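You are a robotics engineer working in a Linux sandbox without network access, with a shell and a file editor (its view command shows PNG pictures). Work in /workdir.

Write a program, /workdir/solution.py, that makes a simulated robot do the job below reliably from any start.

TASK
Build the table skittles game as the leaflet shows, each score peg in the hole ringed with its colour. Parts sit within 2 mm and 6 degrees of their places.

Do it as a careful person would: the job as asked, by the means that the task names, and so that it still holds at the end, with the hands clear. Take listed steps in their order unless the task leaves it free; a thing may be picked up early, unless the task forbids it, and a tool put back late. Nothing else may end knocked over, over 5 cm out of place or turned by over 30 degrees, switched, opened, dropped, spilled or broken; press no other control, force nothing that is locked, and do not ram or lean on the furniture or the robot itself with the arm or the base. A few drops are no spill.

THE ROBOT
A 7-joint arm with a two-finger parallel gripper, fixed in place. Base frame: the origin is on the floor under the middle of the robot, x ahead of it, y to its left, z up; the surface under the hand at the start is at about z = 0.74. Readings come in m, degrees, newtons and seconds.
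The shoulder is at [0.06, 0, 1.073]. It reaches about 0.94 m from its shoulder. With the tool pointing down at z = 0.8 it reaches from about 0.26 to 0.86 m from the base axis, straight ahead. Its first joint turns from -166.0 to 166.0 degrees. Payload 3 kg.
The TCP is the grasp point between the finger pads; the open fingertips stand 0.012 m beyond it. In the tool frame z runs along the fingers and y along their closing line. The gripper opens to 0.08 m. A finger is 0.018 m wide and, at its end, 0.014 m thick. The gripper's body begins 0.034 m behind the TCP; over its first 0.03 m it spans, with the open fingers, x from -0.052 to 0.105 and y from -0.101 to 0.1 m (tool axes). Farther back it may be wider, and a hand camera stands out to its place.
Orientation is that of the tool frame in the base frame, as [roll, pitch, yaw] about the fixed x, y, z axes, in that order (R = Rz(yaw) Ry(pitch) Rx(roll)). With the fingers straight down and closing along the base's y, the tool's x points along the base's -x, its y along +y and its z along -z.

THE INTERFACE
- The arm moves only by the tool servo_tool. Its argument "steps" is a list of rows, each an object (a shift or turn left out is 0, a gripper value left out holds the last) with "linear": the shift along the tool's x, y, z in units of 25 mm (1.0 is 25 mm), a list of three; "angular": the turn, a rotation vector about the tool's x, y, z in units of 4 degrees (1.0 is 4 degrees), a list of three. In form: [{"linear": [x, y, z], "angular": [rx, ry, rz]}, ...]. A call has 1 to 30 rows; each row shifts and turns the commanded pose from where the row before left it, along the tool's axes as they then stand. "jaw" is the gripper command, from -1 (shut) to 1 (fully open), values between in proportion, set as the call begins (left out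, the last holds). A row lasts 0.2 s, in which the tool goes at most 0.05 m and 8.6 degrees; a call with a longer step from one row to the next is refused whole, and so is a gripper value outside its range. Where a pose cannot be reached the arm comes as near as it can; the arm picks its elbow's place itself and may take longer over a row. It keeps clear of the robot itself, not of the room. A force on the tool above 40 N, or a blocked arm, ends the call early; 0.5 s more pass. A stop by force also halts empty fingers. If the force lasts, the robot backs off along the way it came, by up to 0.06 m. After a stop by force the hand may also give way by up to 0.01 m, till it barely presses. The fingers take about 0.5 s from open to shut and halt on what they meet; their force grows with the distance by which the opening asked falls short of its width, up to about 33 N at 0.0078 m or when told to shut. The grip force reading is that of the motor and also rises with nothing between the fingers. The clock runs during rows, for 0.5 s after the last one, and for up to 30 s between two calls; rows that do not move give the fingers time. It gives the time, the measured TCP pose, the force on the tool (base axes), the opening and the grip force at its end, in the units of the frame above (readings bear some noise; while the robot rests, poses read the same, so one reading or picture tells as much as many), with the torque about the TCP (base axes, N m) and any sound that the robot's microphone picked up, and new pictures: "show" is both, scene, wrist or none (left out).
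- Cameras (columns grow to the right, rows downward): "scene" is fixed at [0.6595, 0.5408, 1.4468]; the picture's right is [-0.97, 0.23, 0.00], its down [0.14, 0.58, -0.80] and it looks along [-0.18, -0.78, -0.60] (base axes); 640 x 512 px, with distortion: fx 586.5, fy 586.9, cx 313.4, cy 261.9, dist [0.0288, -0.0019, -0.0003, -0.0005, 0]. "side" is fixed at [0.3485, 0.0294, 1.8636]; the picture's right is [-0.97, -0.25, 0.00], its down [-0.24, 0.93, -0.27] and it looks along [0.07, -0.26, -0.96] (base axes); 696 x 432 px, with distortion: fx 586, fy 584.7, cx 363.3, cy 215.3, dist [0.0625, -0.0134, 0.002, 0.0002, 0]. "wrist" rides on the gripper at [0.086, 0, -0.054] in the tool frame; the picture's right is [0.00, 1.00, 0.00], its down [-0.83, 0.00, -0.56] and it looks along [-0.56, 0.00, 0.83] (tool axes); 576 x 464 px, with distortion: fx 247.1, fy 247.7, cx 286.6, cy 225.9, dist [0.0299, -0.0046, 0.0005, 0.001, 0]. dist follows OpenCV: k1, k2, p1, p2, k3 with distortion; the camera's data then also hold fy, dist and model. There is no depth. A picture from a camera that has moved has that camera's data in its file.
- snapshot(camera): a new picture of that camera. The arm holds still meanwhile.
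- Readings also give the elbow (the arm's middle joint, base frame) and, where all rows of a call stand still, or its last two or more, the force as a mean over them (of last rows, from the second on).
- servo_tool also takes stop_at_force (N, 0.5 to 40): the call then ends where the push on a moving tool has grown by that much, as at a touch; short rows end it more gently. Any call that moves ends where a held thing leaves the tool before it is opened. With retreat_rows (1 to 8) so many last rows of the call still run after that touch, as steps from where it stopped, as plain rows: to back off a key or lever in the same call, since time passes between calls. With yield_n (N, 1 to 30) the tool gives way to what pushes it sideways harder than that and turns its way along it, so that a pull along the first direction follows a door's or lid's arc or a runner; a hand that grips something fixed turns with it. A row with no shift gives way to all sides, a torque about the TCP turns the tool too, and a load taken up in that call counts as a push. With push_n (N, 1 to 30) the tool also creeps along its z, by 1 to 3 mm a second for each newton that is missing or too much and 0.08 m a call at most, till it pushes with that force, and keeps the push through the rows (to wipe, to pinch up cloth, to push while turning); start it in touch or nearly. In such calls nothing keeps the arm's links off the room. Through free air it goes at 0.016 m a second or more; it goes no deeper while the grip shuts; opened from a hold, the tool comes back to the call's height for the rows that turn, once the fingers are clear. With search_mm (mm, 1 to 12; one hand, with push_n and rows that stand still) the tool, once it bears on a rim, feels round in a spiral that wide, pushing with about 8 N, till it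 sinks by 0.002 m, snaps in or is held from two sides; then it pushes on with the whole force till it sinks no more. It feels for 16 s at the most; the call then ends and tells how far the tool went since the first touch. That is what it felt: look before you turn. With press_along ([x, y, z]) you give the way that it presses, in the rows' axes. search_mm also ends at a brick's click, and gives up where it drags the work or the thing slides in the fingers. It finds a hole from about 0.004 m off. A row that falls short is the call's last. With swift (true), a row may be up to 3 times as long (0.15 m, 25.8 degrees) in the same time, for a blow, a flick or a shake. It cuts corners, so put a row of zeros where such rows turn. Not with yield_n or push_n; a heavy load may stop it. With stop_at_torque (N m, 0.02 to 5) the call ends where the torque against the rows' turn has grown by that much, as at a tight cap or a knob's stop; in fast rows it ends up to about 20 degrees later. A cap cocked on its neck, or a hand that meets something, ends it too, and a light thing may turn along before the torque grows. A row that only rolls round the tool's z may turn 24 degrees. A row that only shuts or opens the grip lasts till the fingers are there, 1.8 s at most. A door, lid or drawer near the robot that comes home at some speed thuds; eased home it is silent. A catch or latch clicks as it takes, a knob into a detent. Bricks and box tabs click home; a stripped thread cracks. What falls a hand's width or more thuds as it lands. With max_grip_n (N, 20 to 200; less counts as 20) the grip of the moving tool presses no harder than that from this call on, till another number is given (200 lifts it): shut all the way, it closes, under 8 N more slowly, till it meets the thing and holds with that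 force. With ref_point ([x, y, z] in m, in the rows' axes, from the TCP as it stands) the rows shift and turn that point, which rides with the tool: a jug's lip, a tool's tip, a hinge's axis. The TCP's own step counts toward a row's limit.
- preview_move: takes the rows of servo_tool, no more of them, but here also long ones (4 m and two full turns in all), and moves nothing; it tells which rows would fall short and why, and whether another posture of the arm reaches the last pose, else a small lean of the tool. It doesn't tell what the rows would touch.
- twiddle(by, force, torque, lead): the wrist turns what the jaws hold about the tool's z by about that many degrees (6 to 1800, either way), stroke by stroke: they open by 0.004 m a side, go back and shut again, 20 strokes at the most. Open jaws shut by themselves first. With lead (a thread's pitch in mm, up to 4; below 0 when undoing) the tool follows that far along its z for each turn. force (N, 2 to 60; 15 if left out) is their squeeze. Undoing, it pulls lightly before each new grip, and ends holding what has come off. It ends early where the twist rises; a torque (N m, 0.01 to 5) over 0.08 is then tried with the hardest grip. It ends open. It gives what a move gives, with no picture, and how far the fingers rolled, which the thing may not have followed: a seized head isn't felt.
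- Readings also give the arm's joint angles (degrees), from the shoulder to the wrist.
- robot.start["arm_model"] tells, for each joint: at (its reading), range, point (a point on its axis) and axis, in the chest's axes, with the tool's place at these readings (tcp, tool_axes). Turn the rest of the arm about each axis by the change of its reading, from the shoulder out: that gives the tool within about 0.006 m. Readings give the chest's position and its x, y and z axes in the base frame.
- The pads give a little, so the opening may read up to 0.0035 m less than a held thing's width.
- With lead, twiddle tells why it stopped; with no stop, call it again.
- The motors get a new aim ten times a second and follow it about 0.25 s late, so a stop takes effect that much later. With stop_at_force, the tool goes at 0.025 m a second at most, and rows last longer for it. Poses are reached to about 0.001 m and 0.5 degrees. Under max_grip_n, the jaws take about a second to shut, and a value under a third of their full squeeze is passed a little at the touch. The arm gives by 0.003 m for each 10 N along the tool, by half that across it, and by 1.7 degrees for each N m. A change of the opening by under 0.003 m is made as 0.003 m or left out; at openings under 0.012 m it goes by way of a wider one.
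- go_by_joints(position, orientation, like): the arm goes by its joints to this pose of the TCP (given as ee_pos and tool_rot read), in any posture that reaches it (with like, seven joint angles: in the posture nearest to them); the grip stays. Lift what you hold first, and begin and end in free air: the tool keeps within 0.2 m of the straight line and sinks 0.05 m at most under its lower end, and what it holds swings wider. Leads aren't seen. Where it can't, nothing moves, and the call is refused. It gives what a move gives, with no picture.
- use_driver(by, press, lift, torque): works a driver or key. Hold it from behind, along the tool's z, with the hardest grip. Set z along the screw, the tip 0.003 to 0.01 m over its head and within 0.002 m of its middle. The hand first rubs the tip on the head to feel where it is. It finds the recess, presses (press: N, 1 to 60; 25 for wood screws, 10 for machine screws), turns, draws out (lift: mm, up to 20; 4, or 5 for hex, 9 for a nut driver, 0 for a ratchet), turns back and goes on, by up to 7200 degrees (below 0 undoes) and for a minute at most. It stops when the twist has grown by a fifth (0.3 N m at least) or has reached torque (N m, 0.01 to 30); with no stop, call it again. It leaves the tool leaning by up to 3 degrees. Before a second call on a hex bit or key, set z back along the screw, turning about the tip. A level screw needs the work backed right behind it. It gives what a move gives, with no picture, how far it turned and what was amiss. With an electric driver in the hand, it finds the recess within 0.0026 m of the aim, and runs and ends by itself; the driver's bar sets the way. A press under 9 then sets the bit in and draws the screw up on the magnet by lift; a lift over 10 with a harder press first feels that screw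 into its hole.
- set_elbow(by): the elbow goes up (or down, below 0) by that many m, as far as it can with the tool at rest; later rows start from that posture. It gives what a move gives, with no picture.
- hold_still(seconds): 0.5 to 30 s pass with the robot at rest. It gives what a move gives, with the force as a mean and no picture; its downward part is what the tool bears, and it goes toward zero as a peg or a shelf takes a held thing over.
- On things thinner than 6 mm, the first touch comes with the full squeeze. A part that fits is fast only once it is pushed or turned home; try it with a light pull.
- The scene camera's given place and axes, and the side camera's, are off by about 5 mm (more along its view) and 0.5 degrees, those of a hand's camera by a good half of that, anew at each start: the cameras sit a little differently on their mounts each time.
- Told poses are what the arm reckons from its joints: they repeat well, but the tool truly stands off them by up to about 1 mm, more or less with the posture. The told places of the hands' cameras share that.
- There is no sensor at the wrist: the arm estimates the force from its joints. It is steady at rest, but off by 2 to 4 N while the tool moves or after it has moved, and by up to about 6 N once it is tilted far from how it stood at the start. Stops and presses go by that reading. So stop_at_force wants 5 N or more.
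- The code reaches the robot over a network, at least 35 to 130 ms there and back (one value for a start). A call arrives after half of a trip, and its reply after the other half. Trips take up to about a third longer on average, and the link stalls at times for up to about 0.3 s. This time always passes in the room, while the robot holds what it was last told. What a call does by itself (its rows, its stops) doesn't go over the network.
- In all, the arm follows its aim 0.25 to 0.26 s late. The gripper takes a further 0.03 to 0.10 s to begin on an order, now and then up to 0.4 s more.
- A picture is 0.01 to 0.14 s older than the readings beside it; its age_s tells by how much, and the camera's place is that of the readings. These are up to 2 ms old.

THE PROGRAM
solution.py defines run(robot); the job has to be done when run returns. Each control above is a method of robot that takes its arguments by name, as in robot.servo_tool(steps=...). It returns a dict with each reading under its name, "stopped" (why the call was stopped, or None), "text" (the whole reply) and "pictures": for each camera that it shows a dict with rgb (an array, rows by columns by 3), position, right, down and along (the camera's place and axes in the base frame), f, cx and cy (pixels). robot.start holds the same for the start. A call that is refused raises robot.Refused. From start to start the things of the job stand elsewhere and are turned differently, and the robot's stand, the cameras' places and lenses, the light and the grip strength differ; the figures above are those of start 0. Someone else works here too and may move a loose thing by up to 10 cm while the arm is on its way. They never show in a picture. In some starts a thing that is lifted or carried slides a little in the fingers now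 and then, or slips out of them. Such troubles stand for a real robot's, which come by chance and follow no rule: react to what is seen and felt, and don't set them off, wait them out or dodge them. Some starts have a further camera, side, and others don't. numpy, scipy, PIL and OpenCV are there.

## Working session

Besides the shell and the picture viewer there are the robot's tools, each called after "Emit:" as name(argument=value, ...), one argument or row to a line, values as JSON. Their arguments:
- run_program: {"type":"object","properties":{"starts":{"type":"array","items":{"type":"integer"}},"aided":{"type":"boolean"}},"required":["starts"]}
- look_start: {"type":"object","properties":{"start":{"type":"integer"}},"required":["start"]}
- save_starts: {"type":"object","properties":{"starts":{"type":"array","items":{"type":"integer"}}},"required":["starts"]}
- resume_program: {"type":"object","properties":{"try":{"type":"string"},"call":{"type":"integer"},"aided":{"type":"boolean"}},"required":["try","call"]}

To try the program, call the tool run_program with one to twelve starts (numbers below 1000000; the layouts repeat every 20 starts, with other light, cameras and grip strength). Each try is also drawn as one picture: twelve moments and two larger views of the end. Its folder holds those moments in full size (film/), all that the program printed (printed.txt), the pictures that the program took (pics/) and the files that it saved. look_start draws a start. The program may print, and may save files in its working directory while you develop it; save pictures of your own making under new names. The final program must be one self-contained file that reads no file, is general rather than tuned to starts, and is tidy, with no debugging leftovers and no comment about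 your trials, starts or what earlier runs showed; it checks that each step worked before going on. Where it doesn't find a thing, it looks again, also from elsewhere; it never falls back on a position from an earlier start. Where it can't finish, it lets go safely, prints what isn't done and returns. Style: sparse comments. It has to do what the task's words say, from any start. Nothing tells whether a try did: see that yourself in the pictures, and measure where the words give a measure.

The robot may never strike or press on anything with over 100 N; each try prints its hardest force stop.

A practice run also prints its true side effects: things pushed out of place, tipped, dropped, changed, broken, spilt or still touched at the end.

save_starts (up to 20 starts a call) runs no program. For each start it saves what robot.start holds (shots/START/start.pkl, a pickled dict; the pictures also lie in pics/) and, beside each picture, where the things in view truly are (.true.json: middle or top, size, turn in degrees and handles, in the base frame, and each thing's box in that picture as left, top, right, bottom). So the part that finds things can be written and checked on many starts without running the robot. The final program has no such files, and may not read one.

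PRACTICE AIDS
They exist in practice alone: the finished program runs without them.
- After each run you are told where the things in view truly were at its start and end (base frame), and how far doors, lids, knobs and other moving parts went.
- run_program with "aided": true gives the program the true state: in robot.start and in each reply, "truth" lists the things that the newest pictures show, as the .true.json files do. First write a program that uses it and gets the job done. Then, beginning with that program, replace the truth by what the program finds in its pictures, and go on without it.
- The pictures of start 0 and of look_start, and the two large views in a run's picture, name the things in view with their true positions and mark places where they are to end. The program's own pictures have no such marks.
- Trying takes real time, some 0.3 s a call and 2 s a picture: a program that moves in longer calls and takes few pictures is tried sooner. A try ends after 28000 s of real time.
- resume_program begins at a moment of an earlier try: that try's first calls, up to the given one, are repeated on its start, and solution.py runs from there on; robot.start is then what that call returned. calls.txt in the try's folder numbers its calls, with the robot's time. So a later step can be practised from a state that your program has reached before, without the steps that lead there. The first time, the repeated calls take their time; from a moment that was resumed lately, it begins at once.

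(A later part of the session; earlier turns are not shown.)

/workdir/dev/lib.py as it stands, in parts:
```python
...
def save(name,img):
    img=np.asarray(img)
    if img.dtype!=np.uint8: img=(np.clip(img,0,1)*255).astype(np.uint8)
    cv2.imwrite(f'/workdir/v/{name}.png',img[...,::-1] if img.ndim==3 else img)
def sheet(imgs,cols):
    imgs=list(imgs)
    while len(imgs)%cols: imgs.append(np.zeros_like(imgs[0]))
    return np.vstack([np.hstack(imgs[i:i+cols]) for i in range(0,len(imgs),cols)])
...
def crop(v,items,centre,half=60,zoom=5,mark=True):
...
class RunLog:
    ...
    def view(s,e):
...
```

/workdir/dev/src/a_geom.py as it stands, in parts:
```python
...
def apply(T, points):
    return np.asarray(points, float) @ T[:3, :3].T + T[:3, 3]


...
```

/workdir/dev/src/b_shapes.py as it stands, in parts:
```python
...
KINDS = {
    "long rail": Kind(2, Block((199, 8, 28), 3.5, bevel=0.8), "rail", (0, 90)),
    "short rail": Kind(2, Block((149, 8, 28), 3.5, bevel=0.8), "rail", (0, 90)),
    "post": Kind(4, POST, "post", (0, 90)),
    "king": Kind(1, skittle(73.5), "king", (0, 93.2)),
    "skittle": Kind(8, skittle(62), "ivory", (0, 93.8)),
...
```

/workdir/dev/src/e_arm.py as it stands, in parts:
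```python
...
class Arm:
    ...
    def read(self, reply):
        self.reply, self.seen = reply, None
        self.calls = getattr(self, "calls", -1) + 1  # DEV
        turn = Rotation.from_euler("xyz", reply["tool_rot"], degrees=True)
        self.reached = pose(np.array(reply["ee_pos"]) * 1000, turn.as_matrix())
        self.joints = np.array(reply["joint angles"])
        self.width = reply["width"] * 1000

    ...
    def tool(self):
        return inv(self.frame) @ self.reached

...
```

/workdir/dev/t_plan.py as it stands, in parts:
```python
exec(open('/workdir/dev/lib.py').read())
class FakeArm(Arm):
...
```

Emit:
run_program(
  starts=[22,23,24,25,26,28],
)

```text
start 22: the program ran to its end; ended at 1016 s after 470 calls; force stops 0; side effects: none; picture: runs/016_start22/film.png
truly, at the start (base frame, m): skittle table middle [0.308, 0.449, 0.758], turned -45.0 degrees; corner post middle [0.046, 0.793, 0.764], turned 120.0 degrees; corner post middle [0.018, 0.722, 0.773], turned -70.0 degrees; corner post middle [0.203, 0.685, 0.773], turned -41.0 degrees; corner post middle [0.107, 0.39, 0.773], turned -122.0 degrees; long rail middle [0.011, 0.534, 0.766], turned -45.0 degrees; short rail middle [0.07, 0.593, 0.766], turned -45.0 degrees; long rail middle [0.04, 0.564, 0.766], turned -45.0 degrees; short rail middle [0.105, 0.728, 0.763], turned -129.0 degrees; small skittle middle [0.501, 0.021, 0.771], turned 32.0 degrees; small skittle middle [0.366, 0.232, 0.78], turned -56.0 degrees; small skittle middle [0.627, 0.159, 0.771], turned -66.0 degrees; small skittle middle [0.624, 0.221, 0.78], turned 27.0 degrees; king skittle middle [0.419, 0.326, 0.786], turned 55.0 degrees; small skittle middle [0.619, 0.306, 0.78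], turned 78.0 degrees; small skittle middle [0.543, 0.163, 0.78], turned -106.0 degrees
truly, at the end (base frame, m): skittle table middle [0.306, 0.447, 0.758], turned -44.0 degrees; corner post middle [0.438, 0.43, 0.781], turned 136.0 degrees; corner post middle [0.175, 0.464, 0.781], turned -44.0 degrees; corner post middle [0.287, 0.578, 0.781], turned -134.0 degrees; corner post middle [0.325, 0.316, 0.781], turned 45.0 degrees; long rail middle [0.363, 0.504, 0.781], turned -45.0 degrees; short rail middle [0.232, 0.521, 0.781], turned -135.0 degrees; long rail middle [0.25, 0.39, 0.781], turned -45.0 degrees; short rail middle [0.381, 0.373, 0.781], turned -134.0 degrees; small skittle middle [0.287, 0.391, 0.795], turned 105.0 degrees; small skittle middle [0.362, 0.43, 0.795], turned 21.0 degrees; small skittle middle [0.324, 0.468, 0.795], turned -69.0 degrees; small skittle middle [0.286, 0.429, 0.795], turned 109.0 degrees; king skittle middle [0.325, 0.429, 0.801], turned 104.0 degrees; small skittle middle [0.324, 0.391, 0.795], turned 1.0 degrees; small skittle middle [0.362, 0.468, 0.795], turned 4.0 degrees
 po(0.7 q0.68 m0.82) ki(0.6 q0.84 m0.93) sk(0.6 q0.67 m0.88) sk(0.8 q0.71 m0.90) sk(0.8 q0.75 m0.92) sk(0.5 q0.63 m0.83) sk(0.7 q0.63 m0.88) sk(0.7 q0.56 m0.85) sk(0.9 q0.63 m0.86) sk(0.6 q0.68 m0.87) bl(1.5 q0.50 m0.69) re(0.5 q0.61 m0.86)

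   inspect top [382. -81.  27.] t49.0 q0.69 moved 1.3 sure 0.00
19 966s top [382. -81.  27.] p0 L48 aim(0.3 q0.63) w9.4 h(0.1 0.2 -0.1 q0.48/0.50) b(0.2 0.4 0.0|1.00 99) h(0.2 0.1 0.0 q0.14/0.15) b(-0.1 -0.1 -0.0|1.00 69)  pre[0.1 0.5] end-0.4 F3 b(0.1 0.2 0.0|1.00 89) to(0.9 q0.69 m0.96)
   audit b(-0.2 -0.2 0.0|1.00 296) lo(0.9 q0.68 m0.90) lo(1.3 q0.71 m0.87) sh(0.8 q0.69 m0.85) sh(1.3 q0.67 m0.92) po(0.8 q0.63 m0.88) po(0.7 q0.61 m0.77) po(0.8 q0.60 m0.75) po(0.7 q0.64 m0.80) ki(0.4 q0.83 m0.92) sk(0.7 q0.68 m0.89) sk(0.9 q0.72 m0.92) sk(1.0 q0.73 m0.92) sk(0.5 q0.65 m0.87) sk(0.8 q0.64 m0.88) sk(0.8 q0.60 m0.92) sk(0.9 q0.64 m0.87) sk(0.6 q0.68 m0.89) bl(0.4 q0.57 m0.80) re(0.6 q0.57 m0.82) to(0.6 q0.74 m0.90)

The game is built.
time 1016.0

start 23: the program ran to its end; ended at 1300 s after 553 calls; force stops 0; side effects: none; picture: runs/016_start23/film.png
truly, at the start (base frame, m): skittle table middle [0.343, 0.414, 0.758], turned -45.0 degrees; corner post middle [0.048, 0.743, 0.764], turned -77.0 degrees; corner post middle [0.156, 0.68, 0.773], turned 32.0 degrees; corner post middle [0.022, 0.576, 0.773], turned -75.0 degrees; corner post middle [0.287, 0.635, 0.773], turned -132.0 degrees; long rail middle [-0.005, 0.51, 0.763], turned 140.0 degrees; short rail middle [0.105, 0.558, 0.766], turned -45.0 degrees; long rail middle [0.07, 0.68, 0.763], turned -133.0 degrees; short rail middle [0.173, 0.579, 0.763], turned -29.0 degrees; small skittle middle [0.622, 0.262, 0.78], turned -56.0 degrees; small skittle middle [0.575, 0.343, 0.78], turned -35.0 degrees; small skittle middle [0.573, 0.117, 0.78], turned 83.0 degrees; small skittle middle [0.569, 0.214, 0.78], turned -179.0 degrees; king skittle middle [0.456, 0.286,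 0.786], turned -137.0 degrees; small skittle middle [0.602, 0.185, 0.78], turned 153.0 degrees; small skittle middle [0.51, 0.146, 0.78], turned -36.0 degrees
truly, at the end (base frame, m): skittle table middle [0.341, 0.408, 0.758], turned -46.0 degrees; corner post middle [0.21, 0.428, 0.781], turned -46.0 degrees; corner post middle [0.357, 0.277, 0.781], turned 44.0 degrees; corner post middle [0.472, 0.389, 0.781], turned 135.0 degrees; corner post middle [0.325, 0.539, 0.781], turned -136.0 degrees; long rail middle [0.284, 0.352, 0.781], turned 134.0 degrees; short rail middle [0.268, 0.484, 0.781], turned -136.0 degrees; long rail middle [0.398, 0.464, 0.781], turned -46.0 degrees; short rail middle [0.414, 0.333, 0.781], turned -136.0 degrees; small skittle middle [0.358, 0.352, 0.795], turned 41.0 degrees; small skittle middle [0.32, 0.429, 0.795], turned 63.0 degrees; small skittle middle [0.32, 0.352, 0.795], turned 23.0 degrees; small skittle middle [0.397, 0.39, 0.795], turned 120.0 degrees; king skittle middle [0.359, 0.39, 0.801], turned 133.0 degrees; small skittle middle [0.359, 0.429, 0.795], turned -76.0 degrees; small skittle middle [0.396, 0.428, 0.795], turned 18.0 degrees
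1|0.60 113) h(0.0 -0.0 0.1 q0.77/0.79) b(0.2 -0.3 -0.0|0.64 91)  pre[-0.2 -0.1] end2.3 F2 SEARCH[-2.2 -0.1 -0.5] b(-0.2 0.5 -0.0|0.58 109) re(1.5 q0.38 m0.50)
19 1237s top [427.  10.  26.] p0 L0 RESYNC[  4.5 -10.    5.7   0.2  -0.3  -1.6] aim(0.2 q0.70) w9.2 RESYNC[-2.8 -1.7 -0.6 -0.1  0.2  0.4] h(0.2 0.1 0.1 q0.54/0.59) b(-0.2 -0.6 0.1|0.55 107) h(0.1 0.1 -0.0 q0.45/0.50) b(-0.1 0.1 -0.1|0.64 73)  pre[-0.1  0.1] end6.9 F-2 SEARCH[-0.3  1.3 -0.7] b(0.1 0.0 -0.0|0.65 96) to(0.5 q0.66 m0.77)
   audit RESYNC[-0.3  1.1  3.1 -0.6 -0.3 -1.4] b(-0.3 0.3 0.1|0.58 287) lo(1.5 q0.65 m0.81) lo(0.9 q0.60 m0.79) sh(0.8 q0.57 m0.87) sh(1.7 q0.71 m0.81) po(1.2 q0.47 m0.61) po(1.3 q0.50 m0.64) po(0.9 q0.39 m0.66) po(1.1 q0.51 m0.68) ki(1.4 q0.59 m0.70) sk(1.0 q0.55 m0.80) sk(0.9 q0.42 m0.83) sk(0.7 q0.43 m0.70) sk(0.8 q0.40 m0.74) sk(0.9 q0.40 m0.84) sk(1.2 q0.37 m0.63) sk(1.1 q0.48 m0.73) sk(1.6 q0.49 m0.78) re(2.3 q0.14 m0.32) to(0.6 q0.64 m0.77) bl(2.0 q0.39 m0.60)

The game is built.
time 1300.2

start 24: the program ran to its end; ended at 1513 s after 666 calls; force stops 0; side effects: none; picture: runs/016_start24/film.png
truly, at the start (base frame, m): skittle table middle [0.52, 0.237, 0.758], turned -45.0 degrees; corner post middle [0.205, 0.458, 0.773], turned -55.0 degrees; corner post middle [0.402, 0.493, 0.773], turned 26.0 degrees; corner post middle [0.173, 0.323, 0.773], turned 142.0 degrees; corner post middle [0.533, 0.471, 0.751], turned 123.0 degrees; long rail middle [0.33, 0.438, 0.763], turned 140.0 degrees; short rail middle [0.282, 0.381, 0.766], turned -45.0 degrees; long rail middle [0.253, 0.351, 0.766], turned -45.0 degrees; short rail middle [0.289, 0.583, 0.754], turned 47.0 degrees; small skittle middle [0.759, -0.074, 0.78], turned -138.0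 degrees; small skittle middle [0.631, 0.054, 0.78], turned 71.0 degrees; small skittle middle [0.706, -0.087, 0.78], turned 77.0 degrees; small skittle middle [0.733, -0.173, 0.771], turned -45.0 degrees; king skittle middle [0.662, 0.131, 0.786], turned -122.0 degrees; small skittle middle [0.707, -0.028, 0.78], turned -21.0 degrees; small skittle middle [0.704, 0.065, 0.78], turned 38.0 degrees
truly, at the end (base frame, m): skittle table middle [0.519, 0.236, 0.758], turned -45.0 degrees; corner post middle [0.501, 0.367, 0.781], turned -135.0 degrees; corner post middle [0.65, 0.219, 0.781], turned 135.0 degrees; corner post middle [0.388, 0.254, 0.781], turned -45.0 degrees; corner post middle [0.537, 0.106, 0.781], turned 45.0 degrees; long rail middle [0.576, 0.293, 0.781], turned -45.0 degrees; short rail middle [0.445, 0.311, 0.781], turned -135.0 degrees; long rail middle [0.462, 0.18, 0.781], turned 135.0 degrees; short rail middle [0.593, 0.162, 0.781], turned 45.0 degrees; small skittle middle [0.575, 0.256, 0.795], turned -30.0 degrees; small skittle middle [0.498, 0.257, 0.795], turned 178.0 degrees; small skittle middle [0.537, 0.256, 0.795], turned 32.0 degrees; small skittle middle [0.575, 0.181, 0.795], turned 1.0 degrees; king skittle middle [0.536, 0.219, 0.801], turned -138.0 degrees; small skittle middle [0.498, 0.219, 0.795], turned 16.0 degrees; small skittle middle [0.575, 0.219, 0.795], turned -55.0 degrees
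e[-0.6  0.4] end-1.0 F6 b(0.1 0.3 0.1|0.95 87) bl(0.6 q0.33 m0.54)
18 1444s red peg [190.  60.  39.] p0 L0 aim(0.3 q0.73) w10.9 h(-0.0 0.0 0.0 q0.73/0.81) b(-0.6 0.1 -0.0|0.82 103) h(-0.0 -0.0 0.1 q0.65/0.76) b(0.1 -0.5 0.0|1.00 23)  pre[-0.6 -0.5] end0.1 F1 b(0.0 0.2 -0.2|0.84 55) re(0.9 q0.59 m0.71)
19 1472s top [296. 117.  35.] p0 L0 aim(0.2 q0.69) w9.1 h(0.1 -0.1 0.1 q0.71/0.74) b(0.1 0.1 -0.1|0.81 94) h(0.1 -0.0 -0.0 q0.59/0.71) b(0.0 -0.1 0.1|0.86 76)  pre[ 0.  -0.4] end-0.2 F4 b(-0.1 0.1 0.0|0.87 78) to(0.9 q0.57 m0.74)
   audit b(-0.1 0.1 0.1|0.82 290) lo(0.7 q0.62 m0.84) lo(1.4 q0.65 m0.78) sh(0.9 q0.60 m0.80) sh(0.8 q0.72 m0.85) po(0.9 q0.58 m0.72) po(0.9 q0.54 m0.74) po(1.3 q0.55 m0.76) po(1.0 q0.62 m0.77) ki(0.6 q0.74 m0.88) sk(0.9 q0.42 m0.78) sk(0.8 q0.37 m0.84) sk(0.7 q0.34 m0.80) sk(1.1 q0.37 m0.72) sk(0.9 q0.34 m0.74) sk(0.8 q0.40 m0.85) sk(1.1 q0.48 m0.86) sk(1.2 q0.39 m0.83) re(1.8 q0.35 m0.62) to(0.5 q0.56 m0.86) bl(1.4 q0.49 m0.67)

The game is built.
time 1512.8

start 25: the program ran to its end; ended at 1300 s after 587 calls; force stops 0; side effects: none; picture: runs/016_start25/film.png
truly, at the start (base frame, m): skittle table middle [0.343, 0.484, 0.758], turned -45.0 degrees; corner post middle [0.051, 0.814, 0.764], turned 91.0 degrees; corner post middle [0.183, 0.67, 0.773], turned -10.0 degrees; corner post middle [0.169, 0.756, 0.773], turned -139.0 degrees; corner post middle [0.222, 0.759, 0.773], turned -89.0 degrees; long rail middle [0.046, 0.569, 0.766], turned -45.0 degrees; short rail middle [0.105, 0.629, 0.766], turned -45.0 degrees; long rail middle [0.076, 0.599, 0.766], turned -45.0 degrees; short rail middle [0.135, 0.658, 0.766], turned -45.0 degrees; small skittle middle [0.397, 0.211, 0.78], turned -5.0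 degrees; small skittle middle [0.315, 0.255, 0.78], turned 115.0 degrees; small skittle middle [0.548, 0.138, 0.78], turned 140.0 degrees; small skittle middle [0.677, 0.239, 0.771], turned 15.0 degrees; king skittle middle [0.426, 0.317, 0.786], turned 90.0 degrees; small skittle middle [0.434, 0.235, 0.78], turned 62.0 degrees; small skittle middle [0.568, 0.286, 0.78], turned -126.0 degrees
truly, at the end (base frame, m): skittle table middle [0.343, 0.485, 0.758], turned -45.0 degrees; corner post middle [0.361, 0.354, 0.781], turned 45.0 degrees; corner post middle [0.213, 0.502, 0.781], turned -45.0 degrees; corner post middle [0.326, 0.615, 0.781], turned -135.0 degrees; corner post middle [0.474, 0.467, 0.781], turned 135.0 degrees; long rail middle [0.4, 0.541, 0.781], turned -45.0 degrees; short rail middle [0.418, 0.41, 0.781], turned -135.0 degrees; long rail middle [0.287, 0.428, 0.781], turned -45.0 degrees; short rail middle [0.269, 0.559, 0.781], turned -135.0 degrees; small skittle middle [0.361, 0.429, 0.795], turned -162.0 degrees; small skittle middle [0.398, 0.428, 0.795], turned 28.0 degrees; small skittle middle [0.36, 0.505, 0.795], turned -17.0 degrees; small skittle middle [0.323, 0.428, 0.795], turned 131.0 degrees; king skittle middle [0.361, 0.467, 0.801], turned 0.0 degrees; small skittle middle [0.398, 0.467, 0.795], turned 87.0 degrees; small skittle middle [0.323, 0.505, 0.795], turned -162.0 degrees
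0.2 sure 0.00
Trouble: no top can be taken.

   audit b(0.0 0.1 0.0|0.94 341) lo(0.8 q0.69 m0.87) lo(0.8 q0.70 m0.85) sh(0.8 q0.67 m0.90) sh(1.1 q0.73 m0.85) po(1.4 q0.51 m0.78) po(0.5 q0.58 m0.71) po(0.8 q0.59 m0.75) po(0.9 q0.61 m0.74) ki(0.4 q0.74 m0.84) sk(1.1 q0.49 m0.82) sk(0.9 q0.44 m0.86) sk(1.1 q0.36 m0.75) sk(0.6 q0.41 m0.84) sk(1.3 q0.51 m0.86) sk(0.9 q0.44 m0.77) sk(0.8 q0.46 m0.82) sk(1.1 q0.46 m0.81) bl(1.4 q0.42 m0.65) re(0.6 q0.56 m0.75)

   inspect top [213. 151.  14.] t113.0 q0.49 moved 0.1 sure 0.00
Trouble: no top can be taken.

   audit b(0.2 0.1 0.0|0.91 344) lo(0.7 q0.71 m0.89) lo(0.6 q0.69 m0.85) sh(0.6 q0.68 m0.91) sh(1.1 q0.73 m0.84) po(0.9 q0.52 m0.78) po(0.6 q0.56 m0.69) po(0.8 q0.59 m0.75) po(0.7 q0.57 m0.72) ki(0.5 q0.74 m0.83) sk(1.4 q0.51 m0.84) sk(1.1 q0.43 m0.85) sk(1.4 q0.36 m0.73) sk(0.7 q0.40 m0.82) sk(1.4 q0.49 m0.81) sk(1.3 q0.44 m0.77) sk(1.2 q0.44 m0.79) sk(1.2 q0.43 m0.77) bl(1.4 q0.38 m0.62) re(0.7 q0.57 m0.74)

Not in place: top
time 1300.0

start 26: the program ran to its end; ended at 1715 s after 689 calls; force stops 0; side effects: none; picture: runs/016_start26/film.png
truly, at the start (base frame, m): skittle table middle [0.414, 0.484, 0.758], turned -45.0 degrees; corner post middle [0.235, 0.728, 0.773], turned 158.0 degrees; corner post middle [0.265, 0.77, 0.773], turned 117.0 degrees; corner post middle [0.175, 0.738, 0.773], turned -97.0 degrees; corner post middle [0.25, 0.559, 0.773], turned -146.0 degrees; long rail middle [0.117, 0.569, 0.766], turned -45.0 degrees; short rail middle [0.176, 0.629, 0.766], turned -45.0 degrees; long rail middle [0.146, 0.599, 0.766], turned -45.0 degrees; short rail middle [0.143, 0.827, 0.744], turned 29.0 degrees; small skittle middle [0.468, 0.156, 0.771], turned -123.0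 degrees; small skittle middle [0.298, 0.325, 0.771], turned 81.0 degrees; small skittle middle [0.614, 0.182, 0.78], turned -67.0 degrees; small skittle middle [0.738, 0.274, 0.78], turned 1.0 degrees; king skittle middle [0.605, 0.447, 0.786], turned 8.0 degrees; small skittle middle [0.617, 0.308, 0.78], turned -73.0 degrees; small skittle middle [0.545, 0.121, 0.78], turned 73.0 degrees
truly, at the end (base frame, m): skittle table middle [0.414, 0.485, 0.758], turned -45.0 degrees; corner post middle [0.284, 0.503, 0.781], turned -45.0 degrees; corner post middle [0.432, 0.354, 0.781], turned 45.0 degrees; corner post middle [0.397, 0.616, 0.781], turned -135.0 degrees; corner post middle [0.545, 0.467, 0.781], turned 135.0 degrees; long rail middle [0.471, 0.541, 0.781], turned -45.0 degrees; short rail middle [0.34, 0.559, 0.781], turned -135.0 degrees; long rail middle [0.358, 0.428, 0.781], turned -45.0 degrees; short rail middle [0.489, 0.41, 0.781], turned 45.0 degrees; small skittle middle [0.468, 0.156, 0.771], turned -123.0 degrees; small skittle middle [0.298, 0.325, 0.771], turned 81.0 degrees; small skittle middle [0.393, 0.467, 0.795], turned 27.0 degrees; small skittle middle [0.738, 0.275, 0.78], turned 1.0 degrees; king skittle middle [0.432, 0.467, 0.801], turned -94.0 degrees; small skittle middle [0.617, 0.308, 0.78], turned -73.0 degrees; small skittle middle [0.545, 0.121, 0.78], turned 73.0 degrees
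4 774) lo(0.8 q0.64 m0.79) lo(1.0 q0.74 m0.87) sh(1.6 q0.70 m0.90) po(1.4 q0.43 m0.61) po(1.4 q0.54 m0.67) po(1.4 q0.48 m0.63) po(1.3 q0.42 m0.62) ki(0.7 q0.46 m0.56) sk(1.1 q0.61 m0.81) sk(0.5 q0.50 m0.76) sh(0.8 q0.71 m0.82)

11 1602s skittle [220. -80.  44.] p0 L0 aim(1.6 q0.86) w14.0 h(0.6 0.5 0.5 q0.54/0.69) b(0.1 -0.2 0.4|0.74 194) h(0.6 0.4 0.6 q0.39/0.50) b(0.1 -0.2 -0.1|0.78 167)  pre[-0.2 -0.1] end7.3 F4 SEARCH[-0.   2.   3.7] RESYNC[-1.3 -0.9  3.7 -0.1 -0.6  0.4] SLID(1.3 -0.7 -5.4 q0.31/0.67) h(0.0 0.1 -0.2 q0.69/0.70) b(-0.4 -0.2 0.0|0.77 199) h(-0.0 0.1 -0.1 q0.40/0.38) b(0.0 0.2 0.0|0.90 104)  pre[-0.2  0.4] end5.7 F1 SEARCH[-1.2  2.   3.7] RESYNC[-0.3  0.1  4.2  0.1 -0.  -0. ] h(-0.6 -0.7 -0.4 q0.83/0.82) b(0.0 0.3 -0.2|0.77 207) h(-0.6 -0.7 -0.2 q0.52/0.61) b(-0.3 -0.2 0.1|0.84 186)  pre[-0.1 -0.7] end1.8 F3 SEARCH[-0.2 -1.4  1.4] b(0.1 0.2 -0.1|0.80 190) sk(0.8 q0.65 m0.75)
Not in place: skittle, skittle, skittle, skittle, skittle, blue peg, red peg, top
time 1714.9

start 28: the program ran to its end; ended at 1202 s after 541 calls; force stops 1, the hardest at 40 N; side effects: none; picture: runs/016_start28/film.png
truly, at the start (base frame, m): skittle table middle [0.409, -0.349, 0.758], turned -134.0 degrees; corner post middle [0.682, -0.013, 0.764], turned 107.0 degrees; corner post middle [0.75, -0.126, 0.773], turned -57.0 degrees; corner post middle [0.641, -0.169, 0.773], turned 164.0 degrees; corner post middle [0.587, -0.223, 0.773], turned -35.0 degrees; long rail middle [0.491, -0.052, 0.766], turned -134.0 degrees; short rail middle [0.66, -0.24, 0.763], turned 39.0 degrees; long rail middle [0.521, -0.081, 0.766], turned -134.0 degrees; short rail middle [0.581, -0.14, 0.766], turned -134.0 degrees; small skittle middle [0.087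, -0.454, 0.78], turned -28.0 degrees; small skittle middle [0.402, -0.622, 0.749], turned -130.0 degrees; small skittle middle [0.187, -0.479, 0.78], turned 158.0 degrees; small skittle middle [0.042, -0.473, 0.78], turned 18.0 degrees; king skittle middle [0.332, -0.557, 0.786], turned 36.0 degrees; small skittle middle [0.207, -0.587, 0.78], turned -29.0 degrees; small skittle middle [0.273, -0.726, 0.749], turned -147.0 degrees
truly, at the end (base frame, m): skittle table middle [0.409, -0.35, 0.758], turned -135.0 degrees; corner post middle [0.278, -0.368, 0.781], turned -45.0 degrees; corner post middle [0.426, -0.219, 0.781], turned -135.0 degrees; corner post middle [0.392, -0.481, 0.781], turned 45.0 degrees; corner post middle [0.54, -0.331, 0.781], turned 136.0 degrees; long rail middle [0.466, -0.406, 0.781], turned 45.0 degrees; short rail middle [0.335, -0.424, 0.781], turned -45.0 degrees; long rail middle [0.352, -0.293, 0.781], turned 45.0 degrees; short rail middle [0.483, -0.275, 0.781], turned 135.0 degrees; small skittle middle [0.429, -0.329, 0.795], turned -63.0 degrees; small skittle middle [0.392, -0.405, 0.795], turned 19.0 degrees; small skittle middle [0.353, -0.33, 0.795], turned -178.0 degrees; small skittle middle [0.391, -0.33, 0.795], turned -27.0 degrees; king skittle middle [0.392, -0.367, 0.801], turned 4.0 degrees; small skittle middle [0.353, -0.368, 0.795], turned 105.0 degrees; small skittle middle [0.354, -0.406, 0.795], turned 16.0 degrees
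.  39.] p0 L0 aim(0.5 q0.77) w10.7 h(-0.0 0.2 -0.2 q0.71/0.78) b(-0.2 0.2 0.1|0.95 106) SLID(-2.6 7.5 -5.3 q0.55/0.74) h(-0.0 0.2 -0.2 q0.76/0.78) b(0.1 -0.1 -0.0|0.97 104) SLID(-0.9 1.1 -5.7 q0.55/0.71) b(0.0 -0.1 0.0|1.00 22)  pre[-0.5  0.7] end0.1 F-1 b(0.2 -0.3 -0.2|1.00 52) re(1.8 q0.49 m0.61)
19 1160s top [ 254. -156.   35.] p0 L0 aim(0.2 q0.57) w9.2 h(0.3 -0.1 0.2 q0.45/0.53) b(-0.1 0.1 0.1|0.93 90) h(0.1 -0.1 0.0 q0.37/0.41) b(-0.4 0.2 -0.0|0.89 54)  pre[0.1 0.4] end-0.2 F-2 b(0.3 0.1 0.0|0.96 73) to(0.9 q0.59 m0.81)
   audit b(-0.3 -0.4 -0.1|0.89 287) lo(0.7 q0.54 m0.74) lo(0.7 q0.61 m0.74) sh(1.1 q0.63 m0.77) sh(0.6 q0.57 m0.83) po(0.9 q0.49 m0.73) po(1.4 q0.51 m0.64) po(0.7 q0.61 m0.79) po(0.5 q0.54 m0.66) ki(0.6 q0.67 m0.81) sk(1.0 q0.54 m0.81) sk(0.9 q0.50 m0.76) sk(1.0 q0.61 m0.82) sk(1.1 q0.52 m0.82) sk(0.8 q0.53 m0.84) sk(0.8 q0.56 m0.83) sk(0.9 q0.46 m0.75) sk(0.7 q0.49 m0.83) bl(2.7 q0.48 m0.69) re(0.7 q0.41 m0.67) to(0.5 q0.57 m0.82)

The game is built.
time 1201.7
```

```bash
cd /workdir; cat > dev/show.py <<'E'
import sys,re,glob
# compact view of a run's prints: ordinary tokens are dropped
for r in sys.argv[1:]:
    for d in sorted(glob.glob(f'/workdir/runs/{r}*')):
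        print('==',d.split('/')[-1])
        for l in open(d+'/printed.txt'):
            l=l.rstrip()
            if not l: continue
            l=re.sub(r'np\.float\d+\(([^)]*)\)',lambda m:m.group(1)[:4],l).replace('array','')
            l=re.sub(r' b\(([-\d.]+) ([-\d.]+) ([-\d.]+)\|([\d.]+) (\d+)\)',lambda m:m.group(0) if max(abs(float(m.group(1))),abs(float(m.group(2))))>0.9 or float(m.group(4))<.6 else '',l)
            l=re.sub(r' h\(([-\d.]+) ([-\d.]+) ([-\d.]+) q([\d.]+)/([\d.]+)\)',lambda m:m.group(0) if max(abs(float(m.group(k))) for k in (1,2,3))>0.9 or float(m.group(4))<.25 else '',l)
            l=re.sub(r' [a-z][a-z]\(([\d.]+) q([\d.]+) m([\d.]+)\)',lambda m:m.group(0) if float(m.group(1))>2.2 or float(m.group(3))<.45 else '',l)
            l=re.sub(r' aim\(([\d.]+) q([\d.]+)\)',lambda m:m.group(0) if float(m.group(1))>1.5 or float(m.group(2))<.3 else '',l)
            l=re.sub(r' w[\d.]+','',l);l=re.sub(r' F-?\d+','',l);l=re.sub(r' +',' ',l);l=l.replace(' sure 0.00','').replace('. ',' ').replace('.]',']')
            if re.fullmatch(r'\d+ \d+s [a-z ]+\[[-\d ]+\] p0 L\d pre\[[-\d. ]+\] end-?[01]\.\d',l): continue
            m=re.fullmatch(r' inspect [a-z ]+\[[-\d ]+\] t0.0 q([\d.]+) moved ([\d.]+)( sure ([\d.]+))?',l)
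            if m and float(m.group(1))>.4 and float(m.group(2))<1.5 and (not m.group(4) or float(m.group(4))>.4): continue
            if l.startswith((' spot',' found [] {}')) or l==' audit': continue
            print(l[:420])
E
python3 dev/show.py 016_start22 016_start23 016_start24
```

```text
== 016_start22
 cal [ 0.32 0.71 -0.4 -0.08 0.03 0.22 0.01 -1.18 -0.13 -0.23 -0.03 -0.21] 0.9952015355086372
 cal [-0.02 0.01 0.07 0.05 0.02 -0.21 0.54 -0.07 -0.1 -0.03 -0.15 0.16] 0.9792194327094629
 shifted short rail [-269.88 -65.85 23 ] [-270.63 -66.26 26.02] 3.138095166845927 0.7664373255738057
 audit 2 218s post [-398 -12 33] p0 L0 pre[-0.6 -0.4] end9.3 SEARCH[ 1.2 -4 -0.2] b(0.4 -0.8 0.1|0.23 131) po(1.7 q0.09 m0.17) RESYNC[ 0.8 -2.1 5.1 0.4 0.1 0.6] b(0.3 -2.9 0.6|1.00 1156)
6 387s short rail [-271 -66 26] p0 L0 pre[-1.7 -0.3] end37.8 [stopped in row 3: it sank and bears again, or is held from t] SEARCH[-0.9 -1.1 18 ] SLID(0.4 -1.2 -9.4 q0.43/0.67) pre[-0.5 0.7] end1.1
16 727s skittle [ 176 -162 40] p0 L0 pre[-0.5 0.3] end0.1 b(0.0 0.0 0.0|0.00 0)
18 786s red peg [190 60 38] p0 L0 SLID(-2.8 6.9 -3.8 q0.53/0.74) pre[-0.5 0.3] end0.2
Trouble: the top would not go in.
19 822s top [ 283 -113 35] p0 L0 pre[-0 0.9] end7.1 SEARCH[ 0.6 0.6 -2.2] RESYNC[ 1.5 0.8 3.7 -0.4 0.3 0.4] pre[0 0.8] end-1.9 pre[0.5 0.5] end-1.7 down-1.0
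 inspect top [382 -81 27] t49.0 q0.69 moved 1.3
19 966s top [382 -81 27] p0 L48 h(0.2 0.1 0.0 q0.14/0.15) pre[0.1 0.5] end-0.4
The game is built.
time 1016.0
== 016_start23
 cal [-1.61 -1.77 -0.41 -0.03 -0.05 0.5 -1.06 -2.24 -2.03 -0.14 0.67 -0.39] 0.8068072866730585
 cal [-0.04 0.07 -0.08 -0.03 0.05 -0.53 0.59 0.46 0.15 0.14 -0.16 0.48] 0.8128185025480203
 found [('skittle', ([359., 183., 9]), 94, 0.65), ('skittle', ([307., -71., 40]), 0, 0.45), ('blue peg', ([330., 61., 38]), 0, 0.39)] {}
1 170s post [-342 -112 33] p0 L0 pre[-0.2 -0.1] end8.9 SEARCH[-0.7 -1.3 -0.3] b(-1.5 -0.4 -0.1|0.92 109)
2 239s post [-441 24 24] p0 L0 RESYNC[-1.3 0.4 4.1 0.4 0.5 0.4] pre[ 0.2 -0.1] end0.0
 audit 3 286s post [-321 56 33] p0 L0 pre[-0.1 -0.5] end8.7 SEARCH[ 3.7 -7.3 -0.3] b(-0.3 0.4 -0.1|0.20 85) po(2.0 q0.08 m0.18) RESYNC[ 0 -1 4 0.3 -0.2 0.3] b(4.4 -5.1 -0.5|0.77 1124)
5 386s long rail [-314 -178 23] p0 L0 h(0.0 0.2 -0.4 q0.18/0.25) h(0.1 0.2 -0.4 q0.18/0.24) pre[0.5 0.1] end-0.2
 shifted blue peg [330.37 60.67 37.6 ] [333.7 64.03 36.81] 4.800174224072953 0.46667196043175513
11 598s skittle [345 22 40] p0 L0 h(-0.1 -0.2 0.1 q0.20/0.24) pre[-0.5 0.5] end0.5
Trouble: the skittle would not go in.
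15 722s skittle [300 19 40] p0 L0 SLID(5.6 -3.9 -3.8 q0.25/0.42) pre[-0.9 0.2] end4.5 SEARCH[-3.1 -0.8 3 ] RESYNC[-0.1 -0.6 3.5 0.2 -0 -1.5] h(-1.0 -0.4 -1.0 q0.64/0.67) SLID(-1.8 4.2 0.6 q0.25/0.57) pre[-0.9 0.2] end3.9 SEARCH[-2.6 0.8 3.2] SLID(-2.3 0.3 -1.0 q0.31/0.51) pre[-0.5 0.2] end2.8 SEARCH[-2.3 -1.3 2.5] down2.5
15 893s skittle [318 -64 43] p0 L0 aim(2.4 q0.54) pre[ 0.5 -0.8] end5.2 SEARCH[0.4 0.7 2.9] RESYNC[-2.1 0.5 3.8 0.1 -0.4 -0.1] pre[0.1 1.1] end3.2 SEARCH[0 2.9 3.1] RESYNC[ 1.3 -0.4 3.3 0.2 0.2 0.6] SLID(-2.2 0.5 -3.9 q0.25/0.63) h(-0.0 -0.0 -0.1 q0.16/0.22) pre[0.6 0.2] end-0.1
 inspect skittle [359 183 9] t93.8 q0.60 moved 0.3
 gone blue peg [333.7 64.03 36.81] 0.07069453389864147
 found [('blue peg', ([329., 60., 38]), 0, 0.39)] {}
16 1010s skittle [359 183 9] p90 L3 down-0.1
 inspect skittle [299 -64 18] t93.8 q0.65 moved 0.3
16 1063s skittle [299 -64 18] p45 L48 down-0.1
16 1095s skittle [317 -65 40] p0 L0 h(-0.2 -0.2 -0.0 q0.21/0.22) b(0.0 -0.0 -0.0|0.50 2) pre[-0.7 0.2] end0.4 b(0.0 0.0 0.0|0.00 0)
18 1177s red peg [190 60 38] p0 L0 SLID(-3.8 2.8 2.0 q0.62/0.81) SLID(-0.1 5.9 -5.2 q0.67/0.86) pre[-0.2 -0.1] end2.3 SEARCH[-2.2 -0.1 -0.5] b(-0.2 0.5 -0.0|0.58 109)
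19 1237s top [427 10 26] p0 L0 RESYNC[ 4.5 -10 5.7 0.2 -0.3 -1.6] RESYNC[-2.8 -1.7 -0.6 -0.1 0.2 0.4] b(-0.2 -0.6 0.1|0.55 107) pre[-0.1 0.1] end6.9 SEARCH[-0.3 1.3 -0.7]
 audit RESYNC[-0.3 1.1 3.1 -0.6 -0.3 -1.4] b(-0.3 0.3 0.1|0.58 287) re(2.3 q0.14 m0.32)
The game is built.
time 1300.2
== 016_start24
 cal [ 0.38 2.27 -0.26 -0.02 0.02 -0 0.96 -0.31 2.81 -0.37 -0.23 0 ] 0.9709443099273608
 cal [-0.02 -0.02 0.16 -0.02 -0.01 -0.01 -0.01 0.49 -0.01 0.12 0 0.01] 0.9342059411839757
 found [('post', ([-156., 175., 11]), 90, 0.69), ('skittle', ([ 172., -182., 40]), 0, 0.45), ('skittle', ([ 439., -140., 31]), 0, 0.36)] {}
 inspect post [-156 175 11] t90.0 q0.75 moved 0.6 sure 0.47
3 294s post [-156 175 11] p90 L0 down-0.5
 inspect post [-318 86 20] t90.0 q0.77 moved 0.9 sure 0.52
3 348s post [-318 86 20] p45 L44 down0.3
3 402s post [-300 102 33] p0 L0 pre[0.2 0 ] end9.0 [stopped in row 3: it sank and bears again, or is held from t] SEARCH[ 0.3 -0.2 -0.1]
7 550s short rail [-408 81 14] p0 L0 down-0.3
8 607s king [175 26 46] p0 L0 pre[-1.5 -0.6] end2.6 SEARCH[-2.8 -0.4 2.4] RESYNC[ 0.2 -1 5 -0.1 0.3 -0.2] pre[ 0 -0.2] end-0.3
13 784s skittle [389 -51 40] p0 L0 pre[0 1.5] end3.4 SEARCH[ 2 0.1 -0.3]
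14 853s skittle [ 172 -182 40] p0 L0 RESYNC[ 0.5 0.5 4.8 0 0.4 -0.4] pre[0.3 0 ] end0.3
 inspect skittle [ 440 -139 31] t0.0 q0.36 moved 1.3
16 932s skittle [ 440 -139 31] p0 L0 b(0.5 0.3 0.1|0.57 7) pre[ 0.4 -0 ] end0.2 b(0.0 0.0 0.0|0.00 1)
Trouble: the blue peg would not go in.
17 963s blue peg [330 60 38] p0 L0 SLID(-5.0 2.9 4.2 q0.57/0.82) pre[-0.3 0.4] end-2.3 SLID(0.1 0.6 -2.5 q0.60/0.79) pre[-0.7 1.3] end-3.0 pre[-0.8 1.4] end-3.1 down-2.5
 doubt blue peg [ 240.34 -110.34 32 ] [0.00] aim(0.1 q0.00)
 lost blue peg [ 240.34 -110.34 32 ] 0.005815836878654028
 found [('blue peg', ([215., -93., 15]), 90, 0.94)] {}
 inspect blue peg [215 -93 15] t90.0 q0.92 moved 0.3
17 1117s blue peg [215 -93 15] p90 L0 aim(0.1 q0.00) down-0.2
 inspect blue peg [ 240 -111 15] t90.0 q0.92 moved 0.2
17 1174s blue peg [ 240 -111 15] p45 L45 pre[ 0.8 -1.2] end-0.1
Trouble: the blue peg would not go in.
17 1220s blue peg [-67 -1 42] p0 L0 aim(2.0 q0.40) SLID(-4.2 2.3 1.4 q0.65/0.81) pre[ 0.1 -0.1] end-2.2 pre[-0.6 0 ] end-2.2 pre[-1 0] end7.4 SEARCH[-0.6 1 -5.6] RESYNC[ 4.7 -1.7 2.8 -0.5 -0.1 -1 ] SLID(-3.5 4.3 -4.4 q0.29/0.92) down-3.9
Trouble: there is no room to leave the blue peg as it is held.
17 1336s blue peg [ 240 -110 30] p0 L0 aim(2.9 q0.74) down-4.8
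 doubt blue peg [ 238.92 -108.51 29.57] [0.67] aim(1.0 q0.11)
 inspect blue peg [ 241 -112 34] t0.0 q0.80 moved 6.2
17 1413s blue peg [ 241 -112 34] p0 L0 aim(1.0 q0.11) pre[-0.6 0.4] end-1.0
The game is built.
time 1512.8
```

```bash
cd /workdir; python3 dev/show.py 016_start25 | head -24; python3 dev/show.py 016_start26 016_start28 | cut -c1-330
```

```text
== 016_start25
 cal [-2.55 1.42 -0.11 -0.03 0.04 0.17 0.94 -0.27 -1.49 -0.23 0.25 -0.07] 0.9348346909439387
 cal [ 0.01 0.01 0.04 -0.01 0 -0.19 0.19 0.04 -0.04 0.01 -0.05 0.18] 0.9424409398861954
 found [('skittle', ([410., 63., 31]), 0, 0.45), ('top', ([273., 96., 27]), 49, 0.45)] {}
Trouble: the way to the post was blocked.
1 173s post [-280 109 33] p0 L0
3 326s post [-440 27 24] p12 L12 pre[0.2 0.3] end0.0
 inspect skittle [410 63 31] t0.0 q0.39 moved 0.7
13 662s skittle [359 -10 40] p0 L0 aim(0.2 q0.28) pre[-0.3 0.1] end0.3
15 720s skittle [ 241 -112 40] p0 L0 h(-0.1 -0.2 -0.0 q0.15/0.21) pre[-0.8 -0.1] end0.1
16 747s skittle [ 142 -182 40] p0 L0 h(-0.1 -0.1 0.1 q0.23/0.32) h(-0.1 -0.1 -0.0 q0.10/0.16) pre[-0.5 -0.1] end0.2 b(0.0 0.0 0.0|0.00 0)
 inspect top [273 96 27] t49.0 q0.47 moved 0.4
 TRAVEL stopped in row 6: the held thing left the tool; the commanded pose is now the measured one [207.65 -72.89 94.38 -5.28 -23.92 -59.97] [ 29.3 33.2 18.7 96.6 -18.2 69 -136.6] [ 71.87 24.57 0 110.41 -25.95 59.75 -46.93]
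Trouble: stopped in row 6: the held thing left the tool; the commanded pose is now the measured one.
19 867s top [273 96 27] p25 L24 [stopped in row 6: the held thing left the tool; the commande]
 found [('top', ([213., 151., 14]), 113, 0.44)] {}
 inspect top [213 151 14] t113.0 q0.49 moved 0.4
Trouble: no top can be taken.
 inspect top [213 151 14] t113.0 q0.49 moved 0.1
Trouble: no top can be taken.
 inspect top [213 151 14] t113.0 q0.49 moved 0.4
Trouble: no top can be taken.
 inspect top [213 151 14] t113.0 q0.49 moved 0.4
Trouble: no top can be taken.
== 016_start26
 cal [ 1.98 0.46 -0.39 0.01 0.01 -0.03 -1.06 -1.94 -2.34 -0.17 -0.2 0.35] 0.8291866028708134
 cal [ 0.01 -0 0.03 -0.02 -0 0.01 -0.17 0.21 0.05 0.05 0.06 0.01] 0.8319339334622672
 found [('short rail', ([-433., 51., 4]), 90, 0.85), ('blue peg', ([331., 61., 38]), 0, 0.42), ('top', ([ 425., -134., 18]), 49, 0.5)] {}
1 165s post [-169 -63 33] p0 L0 pre[-0.4 -0.3] end9.1 [stopped in row 3: it sank and bears again, or is held from t] SEARCH[-0.2 0.9 -0.5]
2 218s post [-298 46 33] p0 L0 pre[-0.3 -0.1] end9.3 [stopped in row 3: it sank and bears again, or is held from t] SEARCH[0.1 0.9 0 ]
3 275s post [-307 97 33] p0 L0 SLID(-2.3 1.0 0.8 q0.50/0.68) pre[0.1 0.1] end-0.9
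6 367s short rail [-270 -66 26] p0 L0 pre[ 0.7 -0.4] end1.9 SEARCH[ 0.2 -1.6 -0.6]
 inspect short rail [-433 51 4] t90.0 q0.72 moved 0.7
7 450s short rail [-433 51 4] p45 L44 RESYNC[1 0.7 5 0.1 0.3 0.3] SLID(1.0 1.4 -2.5 q0.35/0.56) down0.9
 inspect short rail [-257 102 84] t90.0 q0.67 moved 3.5
7 516s short rail [-257 102 84] p55 L35 down-0.0
 TRAVEL stopped in row 4: the held thing left the tool; the commanded pose is now the measured one [112.63 544.34 2.01 -0.02 -0.02 179.81] [ 89.3 44 4.3 85.1 -3.9 51 -130.1] [ 43.69 25.04 0 118.14 0.02 36.73 -1.14]
Trouble: stopped in row 4: the held thing left the tool; the commanded pose is now the measured one.
7 548s short rail [-439 -110 14] p0 L0 [stopped in row 4: the held thing left the tool; the commande]
 found [('short rail', ([-466., -110., 4]), 90, 0.8)] {}
 inspect short rail [-466 -110 4] t90.0 q0.67 moved 0.9
7 678s short rail [-466 -110 4] p35 L35 down0.3
 inspect short rail [-218 86 84] t90.0 q0.72 moved 0.6
7 742s short rail [-218 86 84] p45 L45 aim(2.9 q0.64) down-2.4
8 807s king [162 109 46] p0 L0 pre[-0.1 -0.6] end-0.0 ki(2.3 q0.60 m0.65)
Trouble: the skittle would not go in.
9 845s skittle [ 213 -139 40] p0 L0 SLID(2.9 -2.1 -2.0 q0.59/0.77) pre[-0.5 0.1] end5.3 SEARCH[-0.3 0.3 4.4] RESYNC[-0.1 1.7 4.2 0 0 0.1] SLID(1.8 -1.4 -5.4 q0.26/0.49) pre[ 0.1 -0 ] end3.6 SEARCH[-1.6 0 3.2] RESYNC[-1.4 1.6 4 -0.3 -0.1 -1.2] SLID(0.3 0.3 2.2 q0.41/0.67) pre[0.6 0.9] end3.2 SEARCH[-0.6 2.9 3.2] RESYNC[ 4.3 -1 5.
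Trouble: the skittle would not go in.
10 1038s skittle [355 -72 40] p0 L0 SLID(3.6 -2.5 -2.1 q0.60/0.79) pre[ 0.6 -0 ] end5.6 SEARCH[-1.3 1.3 5.3] RESYNC[-0.6 0 3.8 -0 0.2 -0.1] SLID(0.3 -0.5 -4.1 q0.35/0.75) pre[0 0.4] end5.9 SEARCH[-1.4 0.9 6 ] RESYNC[-0.8 -0.7 4.4 0.2 -0.3 -1.2] h(-0.5 0.1 -1.1 q0.72/0.77) pre[-0.5 0.4] end5.9 SEARCH[-1.2 2.2 5.5] RESYNC[-4.8 0 3
 doubt skittle [199.81 -66.06 44.34] [0.81] aim(3.5 q0.82)
 inspect skittle [201 -65 40] t0.0 q0.77 moved 4.6
 shifted skittle [ 279.67 -110.06 43.31] [ 278.73 -112.71 40 ] 4.337980006701574 0.79499567676335
Trouble: the skittle would not go in.
10 1220s skittle [201 -65 40] p0 L0 aim(3.5 q0.82) SLID(3.2 -2.1 -1.7 q0.43/0.66) pre[0.2 0.5] end2.5 SEARCH[-0.6 0.7 2.4] RESYNC[-0.7 -1.5 4.8 0.5 -0.2 -1.2] pre[-0.4 -0.5] end5.3 SEARCH[-1 1.7 5.1] RESYNC[-0.8 0.4 3.7 0.2 0.3 -1 ] SLID(0.7 -0.5 -4.3 q0.40/0.69) pre[0.3 0.6] end3.2 SEARCH[-0.3 -1.1 3 ] RESYNC[-0.7 -0.8 4.6 0.2 
 shifted skittle [200.11 -65.38 42.89] [199.42 -66.12 40 ] 3.06437537313801 0.8071575622445187
10 1380s skittle [199 -66 40] p0 L0 SLID(4.0 -2.6 -2.8 q0.46/0.79) pre[-0 -0.8] end0.5
Trouble: the skittle would not go in.
11 1426s skittle [ 279 -113 40] p0 L0 SLID(3.6 -2.7 -2.3 q0.37/0.55) pre[0.2 0.3] end5.4 SEARCH[-0.6 2.1 2.5] RESYNC[ 0.6 1.1 3.6 -0.2 0.4 -0.8] SLID(-1.0 1.1 3.8 q0.38/0.65) pre[-0.4 -0.7] end4.4 SEARCH[-1 2.2 3.9] RESYNC[-0.3 1 4.4 -0 -0 -0.7] SLID(1.2 -1.3 -4.4 q0.40/0.67) pre[0 1] end5.5 SEARCH[-0.4 2.7 3.1] SLID(2.6 -0.4 1.
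11 1602s skittle [220 -80 44] p0 L0 aim(1.6 q0.86) pre[-0.2 -0.1] end7.3 SEARCH[-0 2 3.7] RESYNC[-1.3 -0.9 3.7 -0.1 -0.6 0.4] SLID(1.3 -0.7 -5.4 q0.31/0.67) pre[-0.2 0.4] end5.7 SEARCH[-1.2 2 3.7] RESYNC[-0.3 0.1 4.2 0.1 -0 -0 ] pre[-0.1 -0.7] end1.8 SEARCH[-0.2 -1.4 1.4]
Not in place: skittle, skittle, skittle, skittle, skittle, blue peg, red peg, top
time 1714.9
== 016_start28
 cal [ 0.64 -0.92 -0.02 0.02 0.04 -0.68 0.23 -1.63 -0.97 -0.07 -0.13 0.23] 0.9750240153698367
 cal [ 0.05 0.01 0.09 0.01 0 0.11 -0.2 0.11 -0.02 0.03 0.07 -0.09] 0.9457178839824811
 found [('skittle', ([199., 186., 9]), 94, 0.7), ('skittle', ([363., 167., 9]), 94, 0.69)] {}
0 165s post [-215 39 33] p0 L0 pre[ 0.8 -0.8] end9.0 [stopped in row 3: it sank and bears again, or is held from t] SEARCH[ 0.3 0.8 -1 ]
3 283s post [-432 -41 24] p0 L0 pre[-0.1 -0.5] end9.4 [stopped in row 3: it sank and bears again, or is held from t] SEARCH[-0.3 0.4 -0.4]
7 424s short rail [-254 102 23] p25 L24 down-0.3
Trouble: the way to the skittle was blocked.
9 509s skittle [311 23 40] p0 L0
13 659s skittle [294 112 40] p0 L0 pre[0.2 1.5] end2.8 SEARCH[ 2.6 -1.2 -0.2]
14 706s skittle [311 23 40] p0 L0 RESYNC[-4.1 3.5 2.2 -0.6 -0.1 1 ] pre[ 0.8 -0.4] end-0.1
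 inspect skittle [363 167 9] t93.8 q0.70 moved 0.4
Trouble: the way to the skittle was blocked.
15 764s skittle [363 167 9] p90 L3
 inspect skittle [199 186 9] t93.8 q0.74 moved 0.0
15 831s skittle [199 186 9] p90 L3 down0.7
 inspect skittle [360 -95 18] t93.8 q0.78 moved 0.7
15 886s skittle [360 -95 18] p45 L48 down0.5
 inspect skittle [363 166 9] t93.8 q0.67 moved 0.3
16 974s skittle [363 166 9] p90 L3 down0.8
 inspect skittle [359 -94 18] t93.8 q0.76 moved 0.7
16 1029s skittle [359 -94 18] p45 L48 h(0.3 0.3 0.2 q0.22/0.23) down0.7
16 1062s skittle [ 380 -110 40] p0 L0 h(-0.1 -0.2 0.0 q0.20/0.27) b(-0.1 0.4 0.0|0.30 10) pre[0.5 1.3] end0.1
18 1122s red peg [190 60 39] p0 L0 SLID(-2.6 7.5 -5.3 q0.55/0.74) SLID(-0.9 1.1 -5.7 q0.55/0.71) pre[-0.5 0.7] end0.1
 audit bl(2.7 q0.48 m0.69)
The game is built.
time 1201.7
```

```bash
cd /workdir; cat > dev/t_hold.py <<'E'
exec(open('/workdir/dev/lib.py').read())
# args: run:name:first:count
ims=[]
for a in sys.argv[1:]:
    r,name,first,count=a.split(':');R=RunLog(r)
    es=[e for e in R.log if e['held'] is not None and e['parts'][e['held']][0].startswith(name)][int(first):int(first)+int(count)]
    for e in es:
        v=R.view(e);T=v.tool@e['hold'];S=KINDS[e['parts'][e['held']][0]].shape
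        ims.append(crop(v,[(S,T)],apply(T,S.middle),80,2));cv2.putText(ims[-1],str(e['call']),(3,15),0,.5,(255,255,0))
save('a',sheet(ims,4))
E
python3 dev/t_hold.py 016_start26:skittle:0:1 016_start26:king:0:1 016_start26:post:6:1 016_start23:skittle:10:5 016_start24:blue:0:2 016_start28:red:0:2
```

```text
(no output)
```

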